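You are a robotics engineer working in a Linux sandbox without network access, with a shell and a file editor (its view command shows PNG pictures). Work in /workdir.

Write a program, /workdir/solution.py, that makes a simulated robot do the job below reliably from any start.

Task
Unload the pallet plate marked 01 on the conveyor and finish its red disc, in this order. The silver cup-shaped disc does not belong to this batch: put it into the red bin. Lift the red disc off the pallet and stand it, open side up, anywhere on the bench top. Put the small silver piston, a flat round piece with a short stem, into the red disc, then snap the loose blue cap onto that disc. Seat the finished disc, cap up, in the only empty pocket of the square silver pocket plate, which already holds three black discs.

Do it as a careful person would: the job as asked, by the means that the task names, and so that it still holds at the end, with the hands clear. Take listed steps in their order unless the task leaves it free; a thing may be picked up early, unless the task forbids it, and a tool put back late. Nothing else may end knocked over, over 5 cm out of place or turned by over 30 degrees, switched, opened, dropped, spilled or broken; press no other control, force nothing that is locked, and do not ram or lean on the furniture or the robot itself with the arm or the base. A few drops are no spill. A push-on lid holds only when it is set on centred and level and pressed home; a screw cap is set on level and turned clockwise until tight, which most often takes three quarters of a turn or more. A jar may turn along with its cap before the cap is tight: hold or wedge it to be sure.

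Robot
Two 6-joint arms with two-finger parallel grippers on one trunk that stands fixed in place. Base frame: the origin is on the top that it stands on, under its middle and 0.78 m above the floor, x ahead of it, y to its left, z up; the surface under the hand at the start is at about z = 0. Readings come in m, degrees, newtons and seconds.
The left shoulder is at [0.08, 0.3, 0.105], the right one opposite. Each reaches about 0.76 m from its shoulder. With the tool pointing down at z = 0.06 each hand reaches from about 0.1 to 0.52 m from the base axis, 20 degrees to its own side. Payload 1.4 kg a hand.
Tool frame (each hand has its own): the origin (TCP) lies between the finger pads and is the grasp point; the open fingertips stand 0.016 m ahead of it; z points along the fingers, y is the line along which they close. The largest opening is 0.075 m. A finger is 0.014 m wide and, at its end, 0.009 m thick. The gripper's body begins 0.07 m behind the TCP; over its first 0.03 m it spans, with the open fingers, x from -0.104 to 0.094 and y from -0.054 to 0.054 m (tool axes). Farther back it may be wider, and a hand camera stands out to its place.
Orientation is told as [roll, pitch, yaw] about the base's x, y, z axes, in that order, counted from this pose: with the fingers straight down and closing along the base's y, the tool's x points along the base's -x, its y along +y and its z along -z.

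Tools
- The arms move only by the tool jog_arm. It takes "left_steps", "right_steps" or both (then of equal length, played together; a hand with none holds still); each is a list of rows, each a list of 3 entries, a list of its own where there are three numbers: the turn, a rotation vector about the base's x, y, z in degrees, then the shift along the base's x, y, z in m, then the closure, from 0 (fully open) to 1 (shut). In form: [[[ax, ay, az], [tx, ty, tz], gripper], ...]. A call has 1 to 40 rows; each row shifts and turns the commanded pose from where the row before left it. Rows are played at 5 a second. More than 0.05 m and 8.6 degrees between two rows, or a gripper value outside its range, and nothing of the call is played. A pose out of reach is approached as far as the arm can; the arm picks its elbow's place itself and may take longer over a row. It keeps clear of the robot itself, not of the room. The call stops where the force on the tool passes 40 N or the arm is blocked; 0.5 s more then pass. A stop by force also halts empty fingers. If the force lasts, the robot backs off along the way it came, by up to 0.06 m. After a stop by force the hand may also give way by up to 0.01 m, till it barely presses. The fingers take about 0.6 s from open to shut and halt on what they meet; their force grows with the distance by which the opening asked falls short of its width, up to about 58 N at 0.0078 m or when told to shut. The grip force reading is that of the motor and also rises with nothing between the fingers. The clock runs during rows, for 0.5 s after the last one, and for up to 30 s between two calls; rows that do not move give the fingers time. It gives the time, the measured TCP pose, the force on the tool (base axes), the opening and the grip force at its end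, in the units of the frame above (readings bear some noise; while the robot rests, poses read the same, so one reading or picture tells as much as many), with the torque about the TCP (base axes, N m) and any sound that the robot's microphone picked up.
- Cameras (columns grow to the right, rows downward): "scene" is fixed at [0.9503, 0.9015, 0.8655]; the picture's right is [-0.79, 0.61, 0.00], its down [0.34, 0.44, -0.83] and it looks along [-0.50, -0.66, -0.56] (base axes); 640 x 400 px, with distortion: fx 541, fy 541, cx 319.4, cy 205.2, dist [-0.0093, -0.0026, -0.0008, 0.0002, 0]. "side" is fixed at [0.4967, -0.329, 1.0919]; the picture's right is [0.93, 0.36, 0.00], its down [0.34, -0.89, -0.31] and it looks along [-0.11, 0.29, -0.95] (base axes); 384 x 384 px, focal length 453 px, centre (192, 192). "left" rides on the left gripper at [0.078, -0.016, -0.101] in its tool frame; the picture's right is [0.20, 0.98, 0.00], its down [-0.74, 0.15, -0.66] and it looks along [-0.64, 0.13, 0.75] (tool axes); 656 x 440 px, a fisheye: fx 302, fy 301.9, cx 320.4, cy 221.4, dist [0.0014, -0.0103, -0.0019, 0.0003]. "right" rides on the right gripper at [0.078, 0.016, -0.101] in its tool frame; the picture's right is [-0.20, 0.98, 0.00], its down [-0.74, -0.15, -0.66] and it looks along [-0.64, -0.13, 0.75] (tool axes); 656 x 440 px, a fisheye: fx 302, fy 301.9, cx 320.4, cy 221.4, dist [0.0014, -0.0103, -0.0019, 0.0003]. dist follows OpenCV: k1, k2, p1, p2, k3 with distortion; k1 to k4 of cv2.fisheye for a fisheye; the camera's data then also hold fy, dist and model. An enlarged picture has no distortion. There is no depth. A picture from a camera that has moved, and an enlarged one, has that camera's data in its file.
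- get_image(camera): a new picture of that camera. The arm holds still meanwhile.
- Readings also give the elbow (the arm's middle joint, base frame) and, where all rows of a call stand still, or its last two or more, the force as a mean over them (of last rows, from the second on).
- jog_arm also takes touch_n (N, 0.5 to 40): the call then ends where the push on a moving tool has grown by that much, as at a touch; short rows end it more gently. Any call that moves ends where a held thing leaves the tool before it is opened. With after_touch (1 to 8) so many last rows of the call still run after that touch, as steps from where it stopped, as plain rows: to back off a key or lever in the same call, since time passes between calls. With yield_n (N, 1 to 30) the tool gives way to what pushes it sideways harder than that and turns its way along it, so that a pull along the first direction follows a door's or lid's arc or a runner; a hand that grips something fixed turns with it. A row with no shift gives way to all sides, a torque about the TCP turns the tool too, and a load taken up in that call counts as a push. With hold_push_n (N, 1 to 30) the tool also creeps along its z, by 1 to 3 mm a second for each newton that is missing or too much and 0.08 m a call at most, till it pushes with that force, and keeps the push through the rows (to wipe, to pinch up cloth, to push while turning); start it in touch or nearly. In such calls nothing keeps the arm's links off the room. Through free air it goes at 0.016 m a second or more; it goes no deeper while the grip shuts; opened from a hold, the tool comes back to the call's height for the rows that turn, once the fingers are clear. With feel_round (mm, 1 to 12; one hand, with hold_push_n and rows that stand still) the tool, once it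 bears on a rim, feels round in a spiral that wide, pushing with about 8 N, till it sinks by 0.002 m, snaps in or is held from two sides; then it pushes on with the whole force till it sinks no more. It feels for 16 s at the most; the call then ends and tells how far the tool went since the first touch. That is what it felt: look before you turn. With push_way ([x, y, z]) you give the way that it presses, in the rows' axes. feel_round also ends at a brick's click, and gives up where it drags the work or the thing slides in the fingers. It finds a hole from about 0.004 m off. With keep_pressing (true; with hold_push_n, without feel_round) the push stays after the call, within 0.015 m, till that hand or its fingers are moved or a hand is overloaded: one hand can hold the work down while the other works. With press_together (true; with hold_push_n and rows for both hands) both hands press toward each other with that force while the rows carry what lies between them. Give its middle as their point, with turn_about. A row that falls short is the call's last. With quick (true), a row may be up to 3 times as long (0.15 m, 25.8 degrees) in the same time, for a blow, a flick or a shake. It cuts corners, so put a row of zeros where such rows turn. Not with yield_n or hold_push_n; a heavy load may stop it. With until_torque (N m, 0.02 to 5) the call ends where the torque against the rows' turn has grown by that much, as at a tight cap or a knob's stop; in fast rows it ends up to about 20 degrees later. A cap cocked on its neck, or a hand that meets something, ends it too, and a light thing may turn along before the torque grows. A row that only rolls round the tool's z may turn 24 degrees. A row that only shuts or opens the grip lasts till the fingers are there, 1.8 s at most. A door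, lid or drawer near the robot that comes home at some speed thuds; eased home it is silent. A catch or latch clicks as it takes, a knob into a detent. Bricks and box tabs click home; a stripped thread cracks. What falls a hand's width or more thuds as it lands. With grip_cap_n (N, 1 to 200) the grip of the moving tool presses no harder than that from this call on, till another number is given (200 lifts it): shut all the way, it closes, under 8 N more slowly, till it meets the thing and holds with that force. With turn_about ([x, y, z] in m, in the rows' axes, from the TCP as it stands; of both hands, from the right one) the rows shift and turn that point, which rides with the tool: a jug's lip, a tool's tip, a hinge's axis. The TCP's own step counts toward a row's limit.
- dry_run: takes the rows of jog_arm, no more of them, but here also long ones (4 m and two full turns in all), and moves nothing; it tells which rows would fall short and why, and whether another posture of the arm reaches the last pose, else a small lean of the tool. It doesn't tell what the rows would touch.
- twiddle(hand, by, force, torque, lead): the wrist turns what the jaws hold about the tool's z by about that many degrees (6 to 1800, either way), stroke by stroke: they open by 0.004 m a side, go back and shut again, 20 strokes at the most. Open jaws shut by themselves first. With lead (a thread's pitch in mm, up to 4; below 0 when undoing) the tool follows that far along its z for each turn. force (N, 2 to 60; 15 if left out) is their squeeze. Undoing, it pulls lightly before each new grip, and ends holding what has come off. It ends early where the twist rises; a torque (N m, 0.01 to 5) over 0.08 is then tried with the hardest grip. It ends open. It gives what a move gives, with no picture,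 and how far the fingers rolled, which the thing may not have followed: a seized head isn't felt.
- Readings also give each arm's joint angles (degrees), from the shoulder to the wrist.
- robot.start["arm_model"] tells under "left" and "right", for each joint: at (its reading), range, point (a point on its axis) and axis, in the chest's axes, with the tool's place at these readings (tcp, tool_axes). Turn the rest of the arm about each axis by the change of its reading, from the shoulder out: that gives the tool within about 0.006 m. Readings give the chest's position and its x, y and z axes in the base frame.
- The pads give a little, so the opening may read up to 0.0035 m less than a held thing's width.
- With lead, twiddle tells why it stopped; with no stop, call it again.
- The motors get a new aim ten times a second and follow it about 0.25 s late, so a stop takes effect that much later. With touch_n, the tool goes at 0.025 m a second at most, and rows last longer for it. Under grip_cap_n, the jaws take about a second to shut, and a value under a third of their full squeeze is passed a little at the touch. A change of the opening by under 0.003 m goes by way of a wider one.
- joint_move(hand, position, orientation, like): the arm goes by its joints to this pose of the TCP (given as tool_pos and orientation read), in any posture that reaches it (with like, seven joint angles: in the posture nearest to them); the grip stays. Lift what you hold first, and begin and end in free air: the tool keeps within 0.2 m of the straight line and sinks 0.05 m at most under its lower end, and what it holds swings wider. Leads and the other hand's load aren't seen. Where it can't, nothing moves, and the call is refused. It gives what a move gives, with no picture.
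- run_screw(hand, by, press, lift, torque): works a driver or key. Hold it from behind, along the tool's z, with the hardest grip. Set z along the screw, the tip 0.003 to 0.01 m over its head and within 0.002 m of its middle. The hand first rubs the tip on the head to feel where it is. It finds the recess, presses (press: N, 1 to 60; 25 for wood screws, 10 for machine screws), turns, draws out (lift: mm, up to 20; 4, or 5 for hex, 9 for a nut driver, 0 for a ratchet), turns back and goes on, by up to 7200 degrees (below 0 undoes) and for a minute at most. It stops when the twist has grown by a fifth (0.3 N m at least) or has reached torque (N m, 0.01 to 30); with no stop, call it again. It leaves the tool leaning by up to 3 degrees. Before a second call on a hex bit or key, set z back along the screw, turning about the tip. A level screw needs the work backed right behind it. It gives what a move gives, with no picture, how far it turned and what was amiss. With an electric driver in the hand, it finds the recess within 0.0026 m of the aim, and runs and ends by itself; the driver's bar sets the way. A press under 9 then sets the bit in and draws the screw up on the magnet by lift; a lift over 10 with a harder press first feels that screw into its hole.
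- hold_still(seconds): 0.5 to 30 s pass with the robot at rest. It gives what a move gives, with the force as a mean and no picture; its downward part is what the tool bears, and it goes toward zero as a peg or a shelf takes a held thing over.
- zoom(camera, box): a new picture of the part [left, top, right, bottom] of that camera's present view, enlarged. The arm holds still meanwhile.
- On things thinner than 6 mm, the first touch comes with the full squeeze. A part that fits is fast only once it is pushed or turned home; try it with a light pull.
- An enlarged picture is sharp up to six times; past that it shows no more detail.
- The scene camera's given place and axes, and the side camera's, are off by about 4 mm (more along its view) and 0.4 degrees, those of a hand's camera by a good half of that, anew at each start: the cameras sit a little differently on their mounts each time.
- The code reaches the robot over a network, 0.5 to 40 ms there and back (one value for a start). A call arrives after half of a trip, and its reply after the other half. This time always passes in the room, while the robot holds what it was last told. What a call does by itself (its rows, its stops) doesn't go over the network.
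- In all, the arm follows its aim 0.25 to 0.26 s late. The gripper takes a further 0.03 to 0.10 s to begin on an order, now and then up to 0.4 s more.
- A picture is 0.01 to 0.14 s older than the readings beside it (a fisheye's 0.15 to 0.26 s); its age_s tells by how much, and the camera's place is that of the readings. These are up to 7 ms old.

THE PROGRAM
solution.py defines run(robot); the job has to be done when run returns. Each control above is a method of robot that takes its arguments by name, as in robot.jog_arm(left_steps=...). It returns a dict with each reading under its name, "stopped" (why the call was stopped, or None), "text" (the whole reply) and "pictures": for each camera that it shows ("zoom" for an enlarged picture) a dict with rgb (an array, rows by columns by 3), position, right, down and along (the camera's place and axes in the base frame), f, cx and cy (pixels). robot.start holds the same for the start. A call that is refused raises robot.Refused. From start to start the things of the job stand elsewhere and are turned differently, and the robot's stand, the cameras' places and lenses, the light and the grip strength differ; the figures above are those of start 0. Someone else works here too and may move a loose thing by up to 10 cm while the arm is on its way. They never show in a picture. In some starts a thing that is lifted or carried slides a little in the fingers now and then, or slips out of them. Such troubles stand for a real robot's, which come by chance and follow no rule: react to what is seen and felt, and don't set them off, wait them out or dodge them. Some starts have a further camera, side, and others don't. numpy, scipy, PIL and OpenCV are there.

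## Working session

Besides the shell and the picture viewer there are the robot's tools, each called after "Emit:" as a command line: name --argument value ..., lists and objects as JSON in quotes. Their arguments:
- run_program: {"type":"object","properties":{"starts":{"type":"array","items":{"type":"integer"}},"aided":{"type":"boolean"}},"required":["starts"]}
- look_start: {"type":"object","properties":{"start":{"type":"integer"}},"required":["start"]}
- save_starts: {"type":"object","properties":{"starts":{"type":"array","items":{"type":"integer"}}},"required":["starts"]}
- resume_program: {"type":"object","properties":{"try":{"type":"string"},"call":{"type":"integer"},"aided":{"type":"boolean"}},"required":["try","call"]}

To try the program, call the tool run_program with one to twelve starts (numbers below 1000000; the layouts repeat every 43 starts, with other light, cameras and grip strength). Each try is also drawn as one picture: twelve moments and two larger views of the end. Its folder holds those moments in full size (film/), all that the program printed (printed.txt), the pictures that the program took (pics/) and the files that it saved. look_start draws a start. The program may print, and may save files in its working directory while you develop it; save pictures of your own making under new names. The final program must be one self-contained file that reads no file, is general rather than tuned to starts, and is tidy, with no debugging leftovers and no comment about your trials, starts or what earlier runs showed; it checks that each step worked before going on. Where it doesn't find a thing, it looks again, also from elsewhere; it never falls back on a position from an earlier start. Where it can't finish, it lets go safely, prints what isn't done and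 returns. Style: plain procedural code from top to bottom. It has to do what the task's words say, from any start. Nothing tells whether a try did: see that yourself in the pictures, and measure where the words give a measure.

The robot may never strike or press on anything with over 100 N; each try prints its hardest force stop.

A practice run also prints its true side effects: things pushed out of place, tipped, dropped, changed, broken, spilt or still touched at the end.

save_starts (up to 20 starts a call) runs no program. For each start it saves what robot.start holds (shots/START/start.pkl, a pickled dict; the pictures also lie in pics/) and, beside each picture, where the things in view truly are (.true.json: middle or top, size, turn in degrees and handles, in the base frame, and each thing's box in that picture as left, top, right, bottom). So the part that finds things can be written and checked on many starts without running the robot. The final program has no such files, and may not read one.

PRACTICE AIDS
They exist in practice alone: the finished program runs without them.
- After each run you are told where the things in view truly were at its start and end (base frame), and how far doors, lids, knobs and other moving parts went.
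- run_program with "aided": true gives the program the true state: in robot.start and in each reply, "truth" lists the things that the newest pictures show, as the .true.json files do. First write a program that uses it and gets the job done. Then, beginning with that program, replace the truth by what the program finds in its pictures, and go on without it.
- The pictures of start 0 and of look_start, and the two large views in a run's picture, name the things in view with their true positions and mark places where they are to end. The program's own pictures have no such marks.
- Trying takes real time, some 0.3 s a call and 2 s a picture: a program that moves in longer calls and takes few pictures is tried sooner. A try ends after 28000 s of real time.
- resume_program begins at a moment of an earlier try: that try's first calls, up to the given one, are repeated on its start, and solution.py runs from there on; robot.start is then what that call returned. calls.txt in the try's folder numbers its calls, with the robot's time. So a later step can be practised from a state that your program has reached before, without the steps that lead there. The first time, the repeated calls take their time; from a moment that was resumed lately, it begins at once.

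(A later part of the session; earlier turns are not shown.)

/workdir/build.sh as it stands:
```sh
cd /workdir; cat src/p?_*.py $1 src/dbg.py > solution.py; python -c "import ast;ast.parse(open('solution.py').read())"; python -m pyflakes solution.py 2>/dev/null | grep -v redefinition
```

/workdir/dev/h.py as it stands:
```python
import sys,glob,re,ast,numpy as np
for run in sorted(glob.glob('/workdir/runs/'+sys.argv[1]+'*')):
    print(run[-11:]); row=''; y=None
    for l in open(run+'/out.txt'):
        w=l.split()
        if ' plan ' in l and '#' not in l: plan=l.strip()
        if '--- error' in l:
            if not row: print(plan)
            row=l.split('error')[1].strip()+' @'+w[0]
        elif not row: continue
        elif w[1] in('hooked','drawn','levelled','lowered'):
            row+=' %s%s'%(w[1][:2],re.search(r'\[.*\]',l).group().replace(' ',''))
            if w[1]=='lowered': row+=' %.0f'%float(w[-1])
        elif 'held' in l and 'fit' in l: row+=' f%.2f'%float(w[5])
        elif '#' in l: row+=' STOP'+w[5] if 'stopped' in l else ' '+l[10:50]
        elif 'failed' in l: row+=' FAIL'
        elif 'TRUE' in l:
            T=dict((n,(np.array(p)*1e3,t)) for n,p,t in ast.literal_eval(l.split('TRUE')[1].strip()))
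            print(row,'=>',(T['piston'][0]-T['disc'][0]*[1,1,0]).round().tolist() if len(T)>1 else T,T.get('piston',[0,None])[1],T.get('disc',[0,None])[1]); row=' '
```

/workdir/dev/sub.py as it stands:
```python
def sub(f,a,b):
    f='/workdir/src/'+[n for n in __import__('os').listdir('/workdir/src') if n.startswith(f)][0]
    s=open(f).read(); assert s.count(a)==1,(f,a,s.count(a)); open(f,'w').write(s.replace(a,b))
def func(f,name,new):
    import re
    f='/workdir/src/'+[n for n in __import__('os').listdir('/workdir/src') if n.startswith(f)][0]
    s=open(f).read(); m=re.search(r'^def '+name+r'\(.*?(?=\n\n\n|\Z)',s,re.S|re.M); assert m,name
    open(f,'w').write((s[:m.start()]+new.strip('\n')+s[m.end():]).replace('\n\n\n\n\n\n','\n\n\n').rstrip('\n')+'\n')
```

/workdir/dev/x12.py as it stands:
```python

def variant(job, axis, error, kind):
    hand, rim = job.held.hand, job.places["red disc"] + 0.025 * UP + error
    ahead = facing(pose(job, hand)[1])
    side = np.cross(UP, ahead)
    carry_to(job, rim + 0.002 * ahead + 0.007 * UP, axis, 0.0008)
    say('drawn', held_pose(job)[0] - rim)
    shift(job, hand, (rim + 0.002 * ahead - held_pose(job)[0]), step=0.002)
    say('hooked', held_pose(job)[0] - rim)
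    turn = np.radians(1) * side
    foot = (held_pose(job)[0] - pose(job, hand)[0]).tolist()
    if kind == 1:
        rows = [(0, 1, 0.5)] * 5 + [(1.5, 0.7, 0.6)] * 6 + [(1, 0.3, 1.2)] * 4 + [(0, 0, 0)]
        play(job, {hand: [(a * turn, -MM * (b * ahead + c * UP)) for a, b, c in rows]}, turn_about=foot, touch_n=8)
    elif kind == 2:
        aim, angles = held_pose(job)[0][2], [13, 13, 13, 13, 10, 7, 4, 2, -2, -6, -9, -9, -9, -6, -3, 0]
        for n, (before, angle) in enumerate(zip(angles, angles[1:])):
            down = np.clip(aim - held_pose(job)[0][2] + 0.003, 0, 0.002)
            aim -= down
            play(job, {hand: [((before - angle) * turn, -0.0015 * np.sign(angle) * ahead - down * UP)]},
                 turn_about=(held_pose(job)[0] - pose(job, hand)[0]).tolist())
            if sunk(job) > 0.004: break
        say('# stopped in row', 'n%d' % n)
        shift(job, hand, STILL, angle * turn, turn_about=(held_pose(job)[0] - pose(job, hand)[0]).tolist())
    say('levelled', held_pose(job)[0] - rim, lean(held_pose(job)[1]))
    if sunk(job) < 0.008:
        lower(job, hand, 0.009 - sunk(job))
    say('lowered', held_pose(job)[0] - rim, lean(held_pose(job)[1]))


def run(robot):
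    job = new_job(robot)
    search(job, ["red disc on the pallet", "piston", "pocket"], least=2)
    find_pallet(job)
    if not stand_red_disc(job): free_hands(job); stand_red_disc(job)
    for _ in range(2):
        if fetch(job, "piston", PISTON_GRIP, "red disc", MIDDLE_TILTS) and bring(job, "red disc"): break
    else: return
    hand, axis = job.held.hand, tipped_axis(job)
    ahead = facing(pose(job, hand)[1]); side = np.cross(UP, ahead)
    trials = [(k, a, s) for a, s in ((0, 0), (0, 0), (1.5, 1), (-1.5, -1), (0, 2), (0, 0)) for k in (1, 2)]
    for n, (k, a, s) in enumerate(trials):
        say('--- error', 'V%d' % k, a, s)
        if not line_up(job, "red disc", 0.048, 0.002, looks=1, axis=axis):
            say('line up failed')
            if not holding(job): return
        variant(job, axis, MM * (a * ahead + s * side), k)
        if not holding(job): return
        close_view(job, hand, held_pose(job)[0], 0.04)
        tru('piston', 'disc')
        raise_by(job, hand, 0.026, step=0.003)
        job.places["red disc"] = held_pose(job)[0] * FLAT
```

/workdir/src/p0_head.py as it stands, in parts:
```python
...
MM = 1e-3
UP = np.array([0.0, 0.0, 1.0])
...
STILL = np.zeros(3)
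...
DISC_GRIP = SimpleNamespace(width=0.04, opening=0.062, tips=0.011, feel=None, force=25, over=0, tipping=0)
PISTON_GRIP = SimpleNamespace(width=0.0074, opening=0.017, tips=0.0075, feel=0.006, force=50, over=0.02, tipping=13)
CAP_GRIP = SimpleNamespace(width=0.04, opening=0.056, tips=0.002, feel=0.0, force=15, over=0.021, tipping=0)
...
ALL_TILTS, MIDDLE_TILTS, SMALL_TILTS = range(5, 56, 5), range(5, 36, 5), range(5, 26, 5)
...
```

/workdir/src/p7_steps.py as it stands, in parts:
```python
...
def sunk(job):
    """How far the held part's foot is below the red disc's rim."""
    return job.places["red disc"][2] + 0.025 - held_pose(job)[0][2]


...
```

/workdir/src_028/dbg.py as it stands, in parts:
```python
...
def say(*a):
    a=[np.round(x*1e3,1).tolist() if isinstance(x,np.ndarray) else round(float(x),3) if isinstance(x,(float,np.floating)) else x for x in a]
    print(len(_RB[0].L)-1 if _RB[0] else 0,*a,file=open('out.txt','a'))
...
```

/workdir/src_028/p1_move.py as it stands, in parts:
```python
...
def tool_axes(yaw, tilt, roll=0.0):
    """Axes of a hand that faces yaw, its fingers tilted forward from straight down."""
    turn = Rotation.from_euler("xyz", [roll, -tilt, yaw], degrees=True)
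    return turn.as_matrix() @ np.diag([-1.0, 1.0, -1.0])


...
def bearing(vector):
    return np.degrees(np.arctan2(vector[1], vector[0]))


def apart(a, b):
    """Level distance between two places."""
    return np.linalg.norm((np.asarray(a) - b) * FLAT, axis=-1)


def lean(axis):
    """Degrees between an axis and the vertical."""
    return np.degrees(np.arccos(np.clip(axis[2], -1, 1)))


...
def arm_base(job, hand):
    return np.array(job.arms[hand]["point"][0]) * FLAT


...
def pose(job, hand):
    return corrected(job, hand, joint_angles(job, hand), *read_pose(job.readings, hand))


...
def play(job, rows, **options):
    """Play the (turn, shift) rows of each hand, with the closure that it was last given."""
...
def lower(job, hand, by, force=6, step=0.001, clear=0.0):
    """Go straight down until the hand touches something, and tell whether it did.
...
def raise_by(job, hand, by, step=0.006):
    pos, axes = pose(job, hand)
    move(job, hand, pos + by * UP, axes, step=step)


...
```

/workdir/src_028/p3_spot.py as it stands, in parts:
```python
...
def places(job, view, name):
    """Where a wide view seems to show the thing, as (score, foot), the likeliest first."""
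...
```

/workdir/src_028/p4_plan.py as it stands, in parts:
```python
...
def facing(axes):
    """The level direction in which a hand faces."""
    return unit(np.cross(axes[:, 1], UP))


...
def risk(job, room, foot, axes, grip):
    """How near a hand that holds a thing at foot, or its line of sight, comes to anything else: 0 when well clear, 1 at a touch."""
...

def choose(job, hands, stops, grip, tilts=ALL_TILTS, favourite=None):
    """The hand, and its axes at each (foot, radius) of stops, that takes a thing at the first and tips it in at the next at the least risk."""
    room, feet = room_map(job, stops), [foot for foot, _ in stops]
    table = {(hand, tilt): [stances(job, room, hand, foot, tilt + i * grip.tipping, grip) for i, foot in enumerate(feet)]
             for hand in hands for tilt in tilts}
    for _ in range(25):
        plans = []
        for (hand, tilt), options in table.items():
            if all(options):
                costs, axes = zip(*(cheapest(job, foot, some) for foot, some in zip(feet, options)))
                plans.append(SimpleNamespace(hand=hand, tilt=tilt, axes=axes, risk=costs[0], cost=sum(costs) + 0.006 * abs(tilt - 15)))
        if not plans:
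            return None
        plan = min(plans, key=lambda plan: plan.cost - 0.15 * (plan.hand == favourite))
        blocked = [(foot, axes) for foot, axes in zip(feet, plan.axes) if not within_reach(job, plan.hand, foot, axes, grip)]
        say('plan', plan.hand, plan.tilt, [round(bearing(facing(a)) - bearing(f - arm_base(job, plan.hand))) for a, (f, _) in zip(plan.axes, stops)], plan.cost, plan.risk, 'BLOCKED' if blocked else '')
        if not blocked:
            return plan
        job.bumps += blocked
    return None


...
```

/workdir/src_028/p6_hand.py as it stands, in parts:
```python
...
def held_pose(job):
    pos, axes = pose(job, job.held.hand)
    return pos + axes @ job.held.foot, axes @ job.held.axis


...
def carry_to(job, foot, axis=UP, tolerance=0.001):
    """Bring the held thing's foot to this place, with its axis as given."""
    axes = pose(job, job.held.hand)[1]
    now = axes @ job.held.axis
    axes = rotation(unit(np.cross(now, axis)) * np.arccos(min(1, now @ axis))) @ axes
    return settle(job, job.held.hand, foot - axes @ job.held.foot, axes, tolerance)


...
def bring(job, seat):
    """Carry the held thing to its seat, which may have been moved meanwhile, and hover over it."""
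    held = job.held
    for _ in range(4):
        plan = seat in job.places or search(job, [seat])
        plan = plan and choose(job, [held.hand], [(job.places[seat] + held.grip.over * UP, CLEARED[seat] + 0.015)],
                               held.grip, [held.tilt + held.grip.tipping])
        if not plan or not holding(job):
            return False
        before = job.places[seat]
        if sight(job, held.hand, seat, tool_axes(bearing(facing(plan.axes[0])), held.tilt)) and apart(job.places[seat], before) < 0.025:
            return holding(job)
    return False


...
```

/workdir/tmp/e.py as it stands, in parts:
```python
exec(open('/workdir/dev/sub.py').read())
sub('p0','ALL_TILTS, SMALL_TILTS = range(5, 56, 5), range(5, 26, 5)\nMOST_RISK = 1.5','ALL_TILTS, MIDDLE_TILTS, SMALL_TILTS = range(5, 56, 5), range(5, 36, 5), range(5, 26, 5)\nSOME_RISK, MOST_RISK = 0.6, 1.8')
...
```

```bash
cd /workdir && python dev/h.py 031
```

```text
031_start12
87 plan left 23 [0] 0.111 0.063
V1 0 0 @90 f1.00 dr[0.5,-1.8,7.9] ho[1.2,-2.5,1.0] STOP12 le[0.0,-3.3,0.2] STOP5 lo[0.5,-3.5,0.2] 8 => [1.0, -3.0, 32.0] 9 0
V2 0 0 @98 f1.00 dr[1.4,-1.8,7.4] ho[0.5,-2.6,0.3] STOPn14 le[0.1,-0.6,-1.3] STOP5 STOP5 STOP6 lo[-0.5,-1.0,-0.3] 0 => [1.0, -2.0, 32.0] 7 0
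V1 0 0 @124 f0.95 dr[0.4,-1.7,6.7] ho[0.7,-2.7,0.8] le[-1.1,3.8,-9.0] lo[-1.1,3.8,-9.0] 1 => [-1.0, 1.0, 26.0] 8 0
V2 0 0 @132 f0.64 FAIL dr[1.1,-2.4,7.5] ho[0.8,-2.0,0.5] STOPn1 le[-0.5,-0.1,-5.6] lo[-0.8,1.1,-7.5] 0 => [-1.0, 0.0, 28.0] 7 0
V1 1.5 1 @143 f0.67 FAIL dr[0.8,-2.3,8.5] ho[0.5,-1.7,-0.5] le[-0.6,5.0,-11.3] lo[-0.6,5.0,-11.3] 0 => [0.0, 1.0, 24.0] 7 0
V2 1.5 1 @150 f0.46 FAIL dr[0.7,-1.9,7.3] ho[0.3,-1.6,-0.0] STOPn1 le[-0.3,-0.7,-4.5] lo[-1.0,0.3,-7.7] 0 => [0.0, 1.0, 28.0] 7 0
V1 -1.5 -1 @161 f0.96 dr[1.2,-1.8,7.8] ho[0.9,-1.5,-0.6] le[-2.3,7.0,-10.2] lo[-2.3,7.0,-10.2] 1 => [0.0, 1.0, 25.0] 7 0
V2 -1.5 -1 @168 f0.95 dr[0.8,-1.9,7.4] ho[0.5,-1.8,0.1] STOPn1 le[-0.8,0.2,-3.6] STOP4 lo[-1.0,1.0,-9.4] 0 => [0.0, 0.0, 26.0] 6 0
V1 0 2 @180 f0.95 dr[1.2,-1.7,7.7] ho[0.4,-1.5,0.6] STOP13 le[0.4,-1.4,-2.1] STOP5 lo[0.6,-1.6,-2.4] 6 => [1.0, -1.0, 33.0] 13 2
V2 0 2 @188 f0.98 dr[1.0,-1.8,7.4] ho[0.8,-2.1,1.7] STOPn8 le[-2.0,4.6,-8.8] lo[-2.0,4.6,-8.8] 0 => [0.0, 1.0, 25.0] 14 0
V1 0 0 @205 f1.00 dr[0.2,-0.9,7.0] ho[0.4,-2.3,1.5] STOP6 le[0.1,-1.1,1.3] lo[-1.4,1.4,-7.5] 13 => [0.0, 1.0, 25.0] 15 0
V2 0 0 @218 f1.00 dr[0.4,-1.6,6.9] ho[1.3,-2.2,0.3] STOPn2 le[0.0,1.0,-5.5] lo[-0.1,2.2,-8.4] 0 => [0.0, 1.0, 24.0] 2 0
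031_start17
68 plan right 28 [0] 0.145 0.067
V1 0 0 @71 f0.90 dr[1.4,2.2,6.6] ho[-0.1,2.7,0.4] le[-4.4,-6.4,-8.2] lo[-4.4,-6.4,-8.2] 0 => [0.0, -1.0, 26.0] 2 0
V2 0 0 @79 f0.90 dr[0.8,1.8,7.2] ho[0.7,2.2,0.5] STOPn6 le[-4.3,-6.8,-3.5] lo[-4.3,-7.6,-9.5] 0 => [0.0, 0.0, 25.0] 1 0
V1 0 0 @95 f0.90 dr[0.8,1.4,7.4] ho[1.6,2.0,0.2] le[-4.6,-7.0,-8.9] lo[-4.6,-7.0,-8.9] 0 => [-1.0, -1.0, 25.0] 2 0
V2 0 0 @103 f0.90 dr[0.7,1.8,8.3] ho[1.4,2.0,-0.5] STOPn4 le[-2.2,-3.7,-3.5] lo[-1.7,-5.1,-8.5] 0 => [-1.0, 0.0, 25.0] 1 0
V1 1.5 1 @116 f0.90 dr[0.6,1.7,6.4] ho[1.6,2.7,1.5] STOP14 le[0.5,0.8,-1.5] STOP4 lo[0.7,1.0,-1.5] 4 => [1.0, 3.0, 33.0] 6 0
V2 1.5 1 @126 f0.90 dr[1.4,1.8,7.4] ho[1.6,1.0,0.3] STOPn14 le[-0.6,-0.7,-1.6] STOP4 STOP5 STOP4 lo[0.2,0.2,-1.2] 0 => [2.0, 3.0, 33.0] 1 0
V1 -1.5 -1 @152 f0.87 dr[1.2,1.8,7.1] ho[0.6,0.7,1.2] le[-4.8,-7.6,-8.4] lo[-4.8,-7.6,-8.4] 0 => [0.0, 0.0, 26.0] 1 0
V2 -1.5 -1 @164 f0.90 dr[0.7,1.2,6.5] ho[1.4,2.3,0.6] STOPn2 le[0.1,-0.9,-3.3] lo[-0.9,-1.9,-6.9] 0 => [0.0, -1.0, 27.0] 2 0
V1 0 2 @176 f0.90 dr[0.6,1.8,5.8] ho[1.4,2.6,1.2] STOP15 le[1.0,3.2,-0.4] STOP4 lo[0.9,3.6,-0.4] 4 => [1.0, 4.0, 33.0] 5 0
V2 0 2 @185 f0.90 dr[0.9,1.2,7.7] ho[1.3,2.8,0.7] STOPn14 le[-2.2,-0.8,-1.9] STOP4 STOP6 STOP6 lo[-1.5,-0.7,-1.6] 1 => [2.0, 4.0, 33.0] 0 0
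V1 0 0 @210 f0.90 dr[0.5,1.6,7.6] ho[0.4,1.6,0.2] STOP15 le[0.1,1.0,-2.0] STOP3 STOP5 STOP5 lo[0.5,0.5,-2.1] 4 => [0.0, -1.0, 32.0] 5 0
V2 0 0 @220 f0.90 dr[0.8,1.7,7.1] ho[1.5,3.1,0.6] STOPn14 le[-0.3,-1.0,-1.4] STOP4 STOP5 STOP5 lo[-1.4,-0.7,-1.3] 0 => [1.0, 3.0, 33.0] 1 0
031_start20
69 plan left 38 [0] 0.261 0.123
V1 0 0 @73 f0.92 dr[0.8,-1.6,5.6] ho[1.6,-3.0,-0.2] STOP8 le[0.1,0.4,-4.3] STOP5 STOP2 lo[0.6,-0.6,-8.4] 13 => [0.0, 0.0, 24.0] 14 0
V2 0 0 @85 f0.44 FAIL dr[2.7,-2.5,10.3] ho[-0.8,0.4,-3.8] STOPn0  left hand out of reach, approached as f le[0.6,-1.4,-1.6] STOP9 lo[0.6,0.0,-8.1] 8 => [0.0, 1.0, 24.0] 9 0
V1 0 0 @99 f0.92 dr[0.9,-0.9,7.1] ho[1.3,-2.1,-0.0] STOP9 le[-0.5,1.4,-2.4] STOP3 lo[-0.3,1.7,-2.6] 11 => [-1.0, 0.0, 31.0] 12 0
V2 0 0 @108 f0.90 dr[2.8,-4.6,11.4] ho[-0.9,1.6,-4.6] STOPn0 # left hand out of reach, approached as  le[-1.6,1.9,-3.8] lo[-0.7,1.2,-9.2] 8 => [-1.0, 0.0, 23.0] 9 0
V1 1.5 1 @120 f0.93 dr[1.2,-1.0,7.1] ho[2.0,-2.7,-0.5] STOP3 le[3.0,-3.2,1.3] STOP4 lo[2.9,-3.4,0.5] 13 => [1.0, -1.0, 34.0] 14 0
V2 1.5 1 @130 f0.93 dr[1.6,-2.5,8.8] ho[1.0,-1.9,0.3] # left hand out of reach, approached as  STOPn7 le[-1.3,1.6,0.7] STOP7 lo[-5.6,7.0,-9.7] 10 => [0.0, 1.0, 23.0] 11 0
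V1 -1.5 -1 @151 f0.44 FAIL dr[1.2,-1.9,8.1] ho[0.8,-1.4,-0.4] STOP3 le[-0.3,0.8,-4.8] STOP3 lo[-0.6,0.2,-5.2] 12 => [-1.0, 1.0, 28.0] 14 3
V2 -1.5 -1 @162 f0.44 FAIL dr[1.2,-0.6,6.8] ho[0.9,-0.8,1.1] STOPn1 # left hand out of reach, approached as  le[-0.8,0.3,-1.4] STOP7 lo[-1.0,1.0,-7.7] 7 => [-1.0, 1.0, 25.0] 8 0
V1 0 2 @177 f0.92 dr[0.6,-2.0,6.9] ho[1.7,-1.6,0.1] STOP8 le[-1.0,1.3,-1.1] STOP5 lo[-1.5,2.2,-2.4] 10 => [0.0, 0.0, 30.0] 11 0
V2 0 2 @188 f0.93 dr[1.1,-1.5,6.6] ho[1.6,-0.9,0.3] # left hand out of reach, approached as  # left hand out of reach, approached as  # left hand out of reach, approached as  STOPn13 le[-2.4,3.4,-7.7] lo[-2.0,3.6,-8.4] 14 => [0.0, 1.0, 25.0] 16 0
V1 0 0 @212 f0.92 dr[2.2,-2.6,6.5] ho[1.1,-1.6,1.1] STOP8 le[-1.3,1.1,-0.8] STOP10 lo[-3.2,2.2,-7.6] 13 => [-1.0, 1.0, 25.0] 14 0
V2 0 0 @225 f0.44 FAIL dr[1.2,-1.6,6.6] ho[1.3,-1.1,-0.0] STOPn0 # left hand out of reach, approached as  le[0.6,-1.3,0.9] STOP2 lo[2.2,-3.2,-0.4] 7 => [-1.0, 1.0, 32.0] 8 0
```

```bash
cd /workdir && python - <<'E'
exec(open('/workdir/dev/sub.py').read())
sub('p0','force=50, over=0.02, tipping=13','force=50, over=0.02, tipping=21')
func('p4','stances','''
def stances(job, room, hand, foot, tilt, grip, tipping=0):
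    """The ways in which a hand can face a place, both at this tilt and tipped further, as (cost, tipped axes)."""
    arm = foot - arm_base(job, hand)
    options = [(twist, [tool_axes(bearing(arm) + twist, tilt + more) for more in sorted({0, tipping})]) for twist in range(-105, 106, 15)]
    return [(risk(job, room, foot, both[-1], grip) + 0.003 * abs(twist) + 0.2 * apart(arm, STILL), both[-1])
            for twist, both in options if all(reachable(job, hand, foot, axes, grip) for axes in both)]
''')
sub('p4','''def choose(job, hands, stops, grip, tilts=ALL_TILTS, favourite=None):''','''def choose(job, hands, stops, grip, tilts=ALL_TILTS, favourite=None):''')
sub('p4','''[stances(job, room, hand, foot, tilt + i * grip.tipping, grip) for i, foot in enumerate(feet)]''','''[stances(job, room, hand, foot, tilt, grip, grip.tipping * bool(i or job.held)) for i, foot in enumerate(feet)]''')
sub('p6','''held.grip, [held.tilt + held.grip.tipping])''','''held.grip, [held.tilt])''')
s=open('dev/x12.py').read()
a=s.index('def variant'); b=s.index('def run')
s=s[:a]+'''def variant(job, axis, error, kind):
    hand, rim = job.held.hand, job.places["red disc"] + 0.025 * UP + error
    ahead = facing(pose(job, hand)[1])
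    side = np.cross(UP, ahead)
    depth = [0, 0.0035, 0.0048][kind]
    carry_to(job, rim + 0.006 * ahead + 0.007 * UP, axis, 0.0008)
    say('drawn', held_pose(job)[0] - rim)
    zs = []
    for n, (turn, draw) in enumerate([(0, 0), (0, 1), (0, 4), (0, 4), (3, 3), (3, 2), (3, 2), (3, 2), (3, 2), (3, 2), (3, 1)]):
        foot, axis = held_pose(job)
        edge = foot - 0.0145 * np.cross(side, axis)
        zs.append(round(float(edge[2] - rim[2]) * 1e3, 1))
        down = np.clip(0.8 * (edge[2] - rim[2] + depth), -0.002, 0.002 if n else 0.005)
        play(job, {hand: [(np.radians(turn) * side, -MM * draw * ahead - down * UP)]}, turn_about=(edge - pose(job, hand)[0]).tolist())
    say('# stopped in row', str(zs[2:]).replace(' ', ''))
    say('levelled', held_pose(job)[0] - rim, lean(held_pose(job)[1]))
    if sunk(job) < 0.008:
        lower(job, hand, 0.009 - sunk(job))
    say('lowered', held_pose(job)[0] - rim, lean(held_pose(job)[1]))


'''+s[b:]
s=s.replace('''    trials = [(k, a, s) for a, s in ((0, 0), (0, 0), (1.5, 1), (-1.5, -1), (0, 2), (0, 0)) for k in (1, 2)]''','''    trials = [(k, a, s) for a, s in ((0, 0), (1.5, 1), (-1.5, -1), (0, 2), (0, 0)) for k in (1, 2)]''').replace("raise_by(job, hand, 0.026, step=0.003)","raise_by(job, hand, 0.03, step=0.003)")
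open('dev/x12.py','w').write(s)
E
sh build.sh dev/x12.py; echo ok
```

```text
ok
```

Emit:
run_program --starts '[20,12,17]' --aided true

```text
start 20: the program ran to its end; ended at 252 s after 250 calls; force stops 0; side effects: piston is still touched; picture: runs/032_start20/film.png
truly, at the start (base frame, m): disc middle [0.564, -0.065, 0.161], turned 0.0 degrees; rejects bin middle [0.28, -0.295, 0.025], turned -26.0 degrees; disc middle [0.564, 0.061, 0.161], turned 0.0 degrees; work bench top [0.225, 0.35, 0.0], turned 0.0 degrees; piston middle [0.116, 0.122, 0.008], turned 100.0 degrees; silver plate second pocket top [0.213, 0.073, 0.008], turned 0.0 degrees; conveyor stop button middle [0.432, 0.349, 0.06], slid to -0.0 (shut 0.0, open 0.004); emergency stop middle [0.49, 0.349, 0.081], slid to 0.0 (shut 0.0, open 0.008); conveyor start button middle [0.432, 0.388, 0.06], slid to -0.0 (shut 0.0, open 0.004); belt speed dial middle [0.441, 0.435, 0.064], turned to 0.0 degrees (shut -45.0, open 45.0); destination switch middle [0.443, 0.503, 0.064], turned to -45.0 degrees (shut -45.0, open 45.0); main switch middle [0.496, 0.503, 0.064], turned to 90.0 degrees (shut 0.0, open 90.0); parts scale middle [0.588, -0.4, 0.009], turned 0.0 degrees; cap middle [0.279, 0.073, 0.031], turned 0.0 degrees; disc tray middle [0.265, 0.5, 0.008], turned 0.0 degrees; disc middle [0.279, 0.073, 0.019], turned 0.0 degrees
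truly, at the end (base frame, m): disc middle [0.564, -0.065, 0.161], turned 0.0 degrees; rejects bin middle [0.28, -0.295, 0.025], turned -26.0 degrees; disc middle [0.258, 0.216, 0.013], turned -11.0 degrees; work bench top [0.225, 0.35, 0.0], turned 0.0 degrees; piston middle [0.212, 0.237, 0.05], turned -158.0 degrees; silver plate second pocket top [0.213, 0.073, 0.008], turned 0.0 degrees; cap middle [0.279, 0.073, 0.031], turned 0.0 degrees; disc middle [0.279, 0.073, 0.019], turned 0.0 degrees; pocket plate middle [0.246, 0.04, 0.008], turned 0.0 degrees; disc middle [0.213, 0.007, 0.019], turned 0.0 degrees; disc middle [0.279, 0.007, 0.019], turned 0.0 degrees; conveyor stop button middle [0.432, 0.349, 0.06], slid to -0.0 (shut 0.0, open 0.004); conveyor start button middle [0.432, 0.388, 0.06], slid to -0.0 (shut 0.0, open 0.004); disc tray middle [0.265, 0.5, 0.008], turned 0.0 degrees; emergency stop middle [0.49, 0.349, 0.081], slid to 0.0 (shut 0.0, open 0.008); belt speed dial middle [0.441, 0.435, 0.064], turned to 0.0 degrees (shut -45.0, open 45.0)
truly, parts that move: conveyor stop button slides from 0 (shut) to 4 (open) mm: -0 at the start, -0 to -0 on the way, -0 at the end; emergency stop slides from 0 (shut) to 8 (open) mm: 0 at the start, 0 to 0 on the way, 0 at the end; conveyor start button slides from 0 (shut) to 4 (open) mm: -0 at the start, -0 to -0 on the way, -0 at the end; belt speed dial turns from -45 (shut) to 45 (open) degrees: 0 at the start, 0 to 0 on the way, 0 at the end; destination switch turns from -45 (shut) to 45 (open) degrees: -45 at the start, -45 to -45 on the way, -45 at the end; main switch turns from 0 (shut) to 90 (open) degrees: 90 at the start, 90 to 90 on the way, 90 at the end; parts scale tare button slides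 from 0 (shut) to 2 (open) mm: -0 at the start, -0 to -0 on the way, -0 at the end

start 12: the program ran to its end; ended at 249 s after 237 calls; force stops 0; side effects: piston is still touched; picture: runs/032_start12/film.png
truly, at the start (base frame, m): disc middle [0.514, -0.215, 0.161], turned 0.0 degrees; rejects bin middle [0.401, -0.179, 0.025], turned -56.0 degrees; disc middle [0.514, -0.089, 0.161], turned 0.0 degrees; work bench top [0.175, 0.2, 0.0], turned 0.0 degrees; piston middle [0.185, 0.092, 0.008], turned 66.0 degrees; silver plate second pocket top [0.297, 0.096, 0.008], turned 0.0 degrees; belt speed dial middle [0.391, 0.285, 0.064], turned to 0.0 degrees (shut -45.0, open 45.0); destination switch middle [0.393, 0.353, 0.064], turned to -45.0 degrees (shut -45.0, open 45.0); conveyor start button middle [0.382, 0.238, 0.06], slid to -0.0 (shut 0.0, open 0.004); main switch middle [0.446, 0.353, 0.064], turned to 90.0 degrees (shut 0.0, open 90.0); emergency stop middle [0.44, 0.199, 0.081], slid to 0.0 (shut 0.0, open 0.008); conveyor stop button middle [0.382, 0.199, 0.06], slid to -0.0 (shut 0.0, open 0.004); pallet gate middle [0.421, 0.45, 0.135], slid to 0.0 (shut 0.0, open 0.024); pallet plate middle [0.545, -0.152, 0.13], turned 0.0 degrees; cap middle [0.363, 0.096, 0.031], turned 0.0 degrees; disc tray middle [0.215, 0.35, 0.008], turned 0.0 degrees
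truly, at the end (base frame, m): disc middle [0.514, -0.215, 0.161], turned 0.0 degrees; rejects bin middle [0.401, -0.179, 0.025], turned -56.0 degrees; disc middle [0.128, -0.1, 0.013], turned 60.0 degrees; work bench top [0.175, 0.2, 0.0], turned 0.0 degrees; piston middle [0.107, -0.144, 0.051], turned 56.0 degrees; silver plate second pocket top [0.297, 0.096, 0.008], turned 0.0 degrees; cap middle [0.2, -0.097, 0.004], turned 0.0 degrees; pallet gate middle [0.421, 0.45, 0.135], slid to 0.0 (shut 0.0, open 0.024); disc tray middle [0.215, 0.35, 0.008], turned 0.0 degrees; measure button middle [0.286, 0.56, 0.027], slid to -0.0 (shut 0.0, open 0.004); destination switch middle [0.393, 0.353, 0.064], turned to -45.0 degrees (shut -45.0, open 45.0); disc middle [0.297, 0.03, 0.019], turned 0.0 degrees; belt speed dial middle [0.391, 0.285, 0.064], turned to 0.0 degrees (shut -45.0, open 45.0); main switch middle [0.446, 0.353, 0.064], turned to 90.0 degrees (shut 0.0, open 90.0); conveyor start button middle [0.382, 0.238, 0.06], slid to -0.0 (shut 0.0, open 0.004); pocket plate middle [0.33, 0.063, 0.008], turned 0.0 degrees
truly, parts that move: belt speed dial turns from -45 (shut) to 45 (open) degrees: 0 at the start, 0 to 0 on the way, 0 at the end; destination switch turns from -45 (shut) to 45 (open) degrees: -45 at the start, -45 to -45 on the way, -45 at the end; conveyor start button slides from 0 (shut) to 4 (open) mm: -0 at the start, -0 to -0 on the way, -0 at the end; main switch turns from 0 (shut) to 90 (open) degrees: 90 at the start, 90 to 90 on the way, 90 at the end; emergency stop slides from 0 (shut) to 8 (open) mm: 0 at the start, 0 to 0 on the way, 0 at the end; conveyor stop button slides from 0 (shut) to 4 (open) mm: -0 at the start, -0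 to -0 on the way, -0 at the end; pallet gate slides from 0 (shut) to 24 (open) mm: 0 at the start, 0 to 0 on the way, 0 at the end; measure button slides from 0 (shut) to 4 (open) mm: -0 at the start, -0 to -0 on the way, -0 at the end

start 17: the program ran to its end; ended at 242 s after 238 calls; force stops 0; side effects: piston is still touched; picture: runs/032_start17/film.png
truly, at the start (base frame, m): disc middle [0.564, -0.265, 0.161], turned 0.0 degrees; rejects bin middle [0.224, -0.336, 0.025], turned 110.0 degrees; disc middle [0.564, -0.139, 0.161], turned 0.0 degrees; work bench top [0.225, 0.15, 0.0], turned 0.0 degrees; piston middle [0.162, 0.093, 0.008], turned 163.0 degrees; silver plate second pocket top [0.347, -0.009, 0.008], turned 0.0 degrees; destination switch middle [0.443, 0.303, 0.064], turned to -45.0 degrees (shut -45.0, open 45.0); belt speed dial middle [0.441, 0.235, 0.064], turned to 0.0 degrees (shut -45.0, open 45.0); main switch middle [0.496, 0.303, 0.064], turned to 90.0 degrees (shut 0.0, open 90.0); pallet gate middle [0.471, 0.4, 0.135], slid to 0.0 (shut 0.0, open 0.024); conveyor start button middle [0.432, 0.188, 0.06], slid to -0.0 (shut 0.0, open 0.004); conveyor stop button middle [0.432, 0.149, 0.06], slid to -0.0 (shut 0.0, open 0.004); disc tray middle [0.265, 0.3, 0.008], turned 0.0 degrees; emergency stop middle [0.49, 0.149, 0.081], slid to 0.0 (shut 0.0, open 0.008); cap middle [0.25, -0.202, 0.004], turned 0.0 degrees; pallet plate middle [0.595, -0.202, 0.13], turned 0.0 degrees
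truly, at the end (base frame, m): disc middle [0.564, -0.265, 0.161], turned 0.0 degrees; rejects bin middle [0.224, -0.336, 0.025], turned 110.0 degrees; disc middle [0.16, -0.12, 0.013], turned 53.0 degrees; work bench top [0.225, 0.15, 0.0], turned 0.0 degrees; piston middle [0.159, -0.12, 0.055], turned 143.0 degrees; silver plate second pocket top [0.347, -0.009, 0.008], turned 0.0 degrees; cap middle [0.25, -0.202, 0.004], turned 0.0 degrees; disc middle [0.347, -0.075, 0.019], turned 0.0 degrees; measure button middle [0.336, 0.51, 0.027], slid to -0.0 (shut 0.0, open 0.004); disc tray middle [0.265, 0.3, 0.008], turned 0.0 degrees; pocket plate middle [0.38, -0.042, 0.008], turned 0.0 degrees; pallet gate middle [0.471, 0.4, 0.135], slid to 0.0 (shut 0.0, open 0.024); disc middle [0.413, -0.075, 0.019], turned 0.0 degrees; cap middle [0.413, -0.009, 0.031], turned 0.0 degrees; disc middle [0.413, -0.009, 0.019], turned 0.0 degrees; destination switch middle [0.443, 0.303, 0.064], turned to -45.0 degrees (shut -45.0, open 45.0)
truly, parts that move: destination switch turns from -45 (shut) to 45 (open) degrees: -45 at the start, -45 to -45 on the way, -45 at the end; belt speed dial turns from -45 (shut) to 45 (open) degrees: 0 at the start, 0 to 0 on the way, 0 at the end; main switch turns from 0 (shut) to 90 (open) degrees: 90 at the start, 90 to 90 on the way, 90 at the end; pallet gate slides from 0 (shut) to 24 (open) mm: 0 at the start, 0 to 0 on the way, 0 at the end; conveyor start button slides from 0 (shut) to 4 (open) mm: -0 at the start, -0 to -0 on the way, -0 at the end; conveyor stop button slides from 0 (shut) to 4 (open) mm: -0 at the start, -0 to -0 on the way, -0 at the end; emergency stop slides from 0 (shut) to 8 (open) mm: 0 at the start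, 0 to 0 on the way, 0 at the end; measure button slides from 0 (shut) to 4 (open) mm: -0 at the start, -0 to -0 on the way, -0 at the end
```

```bash
cd /workdir && python dev/h.py 032 | sed 's/dr\[[^]]*\]//'
```

```text
032_start12
56 plan right 15 [0] 0.066 0.066
V1 0 0 @59 f0.90  STOP[-3.3,-4.6,-2.6,-2.7,-2.6,-3.3,-3.0,-4.0,-2.6] le[-5.8,-14.5,-2.2] lo[-6.5,-15.2,-8.5] 0 => [0.0, 1.0, 24.0] 1 0
V2 0 0 @77 f0.90  STOP[-4.0,-5.0,-4.7,-3.6,-4.5,-4.1,-4.6,-4.5,-3.9] le[-5.9,-13.8,-4.3] lo[-6.6,-14.8,-7.4] 0 => [0.0, 0.0, 26.0] 2 0
V1 1.5 1 @95 f0.90  STOP[-3.3,-2.9,-3.7,-2.6,-3.4,-2.9,-2.2,-3.1,-3.0] le[-5.2,-13.7,-2.6] lo[-5.3,-15.4,-9.0] 0 => [0.0, 0.0, 24.0] 2 0
V2 1.5 1 @114 f0.91  STOP[-3.9,-4.3,-5.1,-4.5,-4.3,-3.8,-4.5,-4.2,-4.2] le[-5.1,-15.0,-4.1] lo[-5.8,-15.8,-8.7] 0 => [0.0, 0.0, 25.0] 2 0
V1 -1.5 -1 @132 f0.90  STOP[-3.2,-3.3,-2.9,-3.7,-3.8,-2.3,-3.5,-2.1,-3.2] le[-6.0,-14.9,-3.1] lo[-6.4,-17.3,-8.3] 0 => [0.0, -1.0, 25.0] 2 0
V2 -1.5 -1 @149 f0.88  STOP[-5.2,-3.5,-4.2,-5.6,-4.3,-4.4,-4.5,-4.0,-4.3] le[-4.9,-13.6,-3.9] lo[-5.5,-15.3,-8.8] 0 => [0.0, -1.0, 24.0] 2 0
V1 0 2 @169 f0.88  STOP[-3.1,-2.6,-2.8,-3.9,-3.9,-2.7,-3.6,-3.3,-2.9] le[-4.5,-15.6,-3.0] lo[-5.7,-16.7,-7.3] 0 => [-1.0, 0.0, 26.0] 2 0
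V2 0 2 @187 STOPof FAIL STOPof  # right hand out of reach, approached as STOP[15.7,15.6,15.6,11.3,9.1,8.1,5.8,4.7,3.5] le[-4.2,-13.1,0.8] STOP3 STOP4 STOP5 lo[-4.4,-12.8,1.0] 8 => [-6.0, -11.0, 33.0] 6 0
V1 0 0 @205 STOPof FAIL STOPof  # right hand out of reach, approached as # right hand out of reach, approached as STOP[21.6,21.4,21.4,17.1,14.7,13.5,11.9,10.2,8.9] le[-7.3,-13.6,4.5] STOP5 lo[-7.3,-14.7,3.0] 12 => [-13.0, -27.0, 35.0] 10 1
V2 0 0 @221 STOPof FAIL STOPof  # right hand out of reach, approached as STOP[21.5,20.1,20.1,16.5,14.1,13.0,11.4,9.8,7.7] le[-8.5,-17.1,2.9] lo[-8.9,-18.0,-8.4] 16 => [-21.0, -43.0, 23.0] 14 0
032_start17
58 plan right 15 [0] 0.067 0.067
V1 0 0 @61 f0.87  STOP[-3.2,-3.8,-3.5,-2.8,-2.7,-3.0,-3.0,-3.0,-2.7] le[-6.8,-13.9,-2.1] lo[-7.5,-13.9,-8.0] 0 => [-1.0, 0.0, 27.0] 2 0
V2 0 0 @78 f0.84  STOP[-4.5,-5.7,-4.4,-4.0,-3.5,-4.4,-3.8,-3.9,-4.9] le[-7.3,-13.8,-3.9] lo[-7.8,-14.9,-8.5] 0 => [0.0, 0.0, 26.0] 2 0
V1 1.5 1 @95 f0.85  STOP[-3.6,-3.9,-3.9,-3.0,-2.4,-2.6,-2.8,-2.7,-3.2] le[-7.9,-12.4,-2.6] lo[-8.2,-14.2,-9.3] 0 => [0.0, 0.0, 26.0] 2 0
V2 1.5 1 @113 f0.88  STOP[-3.3,-4.3,-5.9,-4.9,-4.5,-4.5,-4.2,-4.2,-3.7] le[-7.6,-12.7,-4.1] lo[-8.8,-13.2,-8.4] 0 => [0.0, -1.0, 27.0] 2 0
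V1 -1.5 -1 @132 f0.87  STOP[-3.1,-4.2,-3.1,-2.5,-2.8,-2.9,-3.3,-2.8,-2.7] le[-6.2,-13.3,-2.8] lo[-7.0,-15.4,-8.0] 0 => [0.0, -1.0, 27.0] 2 0
V2 -1.5 -1 @149 f0.87  STOP[-4.4,-4.7,-4.8,-4.9,-4.5,-4.8,-3.9,-3.7,-4.1] le[-6.9,-12.9,-4.0] lo[-7.4,-14.0,-8.3] 0 => [-1.0, -1.0, 27.0] 2 0
V1 0 2 @166 f0.85  STOP[-2.4,-2.9,-4.4,-3.6,-2.6,-3.1,-3.0,-2.8,-2.6] le[-6.7,-13.2,-2.5] lo[-7.0,-14.6,-9.2] 0 => [0.0, 0.0, 26.0] 1 0
V2 0 2 @184 f0.89  STOP[-3.2,-3.4,-5.1,-7.0,-4.6,-4.4,-4.2,-4.4,-4.6] le[-6.8,-12.4,-4.1] lo[-8.0,-14.0,-7.4] 0 => [0.0, -1.0, 27.0] 2 0
V1 0 0 @203 f0.85  STOP[-2.6,-3.3,-2.5,-3.4,-4.3,-3.1,-3.5,-3.2,-2.0] le[-7.7,-13.0,-3.7] lo[-8.7,-14.1,-8.6] 0 => [0.0, -1.0, 26.0] 1 0
V2 0 0 @221 f0.84  STOP[-3.9,-4.7,-4.6,-5.0,-4.0,-4.5,-4.4,-4.3,-3.8] le[-8.5,-13.3,-4.1] lo[-9.4,-13.6,-8.0] 0 => [-1.0, -1.0, 27.0] 1 0
032_start20
62 plan left 15 [0] 0.059 0.059
V1 0 0 @65 f0.95  STOP[-3.8,-3.8,-3.1,-3.4,-4.8,-4.4,-3.7,-3.5,-4.1] le[-11.4,5.6,-4.4] lo[-12.4,6.6,-7.7] 0 => [-1.0, 0.0, 24.0] 2 0
V2 0 0 @83 f0.96  STOP[-4.4,-5.1,-4.3,-5.1,-5.8,-5.2,-4.9,-5.3,-6.0] le[-11.6,4.9,-4.9] lo[-12.5,5.3,-8.4] 0 => [0.0, 0.0, 24.0] 2 0
V1 1.5 1 @102 f0.97  STOP[-3.5,-2.5,-2.8,-3.8,-4.9,-4.5,-4.2,-3.7,-3.4] le[-10.9,6.0,-4.4] lo[-12.5,6.4,-7.9] 0 => [0.0, 0.0, 25.0] 2 0
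V2 1.5 1 @120 f0.95  STOP[-3.3,-4.5,-5.0,-5.1,-5.5,-5.1,-5.3,-5.0,-5.7] le[-12.2,5.8,-5.4] lo[-14.0,6.5,-8.0] 0 => [-1.0, 0.0, 25.0] 2 0
V1 -1.5 -1 @138 f0.95  STOP[-4.2,-2.7,-3.0,-5.1,-4.1,-3.7,-3.4,-4.4,-4.7] le[-11.7,6.3,-3.8] lo[-12.5,6.5,-8.0] 0 => [-1.0, 0.0, 24.0] 3 0
V2 -1.5 -1 @155 f0.96  STOP[-4.0,-4.2,-4.7,-6.1,-5.3,-5.3,-5.2,-4.9,-5.8] le[-12.1,5.6,-5.4] lo[-13.3,6.7,-8.4] 0 => [0.0, 0.0, 24.0] 2 0
V1 0 2 @173 # left hand out of reach, approached as  f0.95 # left hand out of reach, approached as  # left hand out of reach, approached as   # left hand out of reach, approached as  # left hand out of reach, approached as  # left hand out of reach, approached as  STOP[18.6,18.6,18.6,17.2,14.5,12.2,10.2,6.8,5.1] le[-13.0,4.2,0.8] STOP3 lo[-13.2,3.8,0.8] 10 => [-10.0, 4.0, 33.0] 7 0
V2 0 2 @196 # left hand out of reach, approached as  # left hand out of reach, approached as  FAIL # left hand out of reach, approached as  # left hand out of reach, approached as   # left hand out of reach, approached as  # left hand out of reach, approached as  # left hand out of reach, approached as  STOP[23.5,23.5,23.5,19.7,17.7,15.4,13.1,10.5,8.6] le[-13.2,3.7,2.7] STOP3 lo[-13.0,3.9,2.5] 13 => [-22.0, 10.0, 35.0] 11 0
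V1 0 0 @214 # left hand out of reach, approached as  # left hand out of reach, approached as  FAIL # left hand out of reach, approached as  # left hand out of reach, approached as   # left hand out of reach, approached as  # left hand out of reach, approached as  # left hand out of reach, approached as  STOP[25.9,26.0,26.0,22.4,20.9,18.1,15.5,13.7,10.9] le[-13.0,6.1,5.0] lo[-13.5,6.0,-8.7] 18 => [-34.0, 16.0, 23.0] 15 0
V2 0 0 @232 # left hand out of reach, approached as  # left hand out of reach, approached as  FAIL # left hand out of reach, approached as  # left hand out of reach, approached as   # left hand out of reach, approached as  # left hand out of reach, approached as  # left hand out of reach, approached as  STOP[21.3,21.3,21.3,17.7,15.9,13.7,11.2,8.7,6.1] le[-14.2,5.8,-2.1] lo[-14.8,5.9,-8.2] 24 => [-47.0, 21.0, 23.0] 21 0
```

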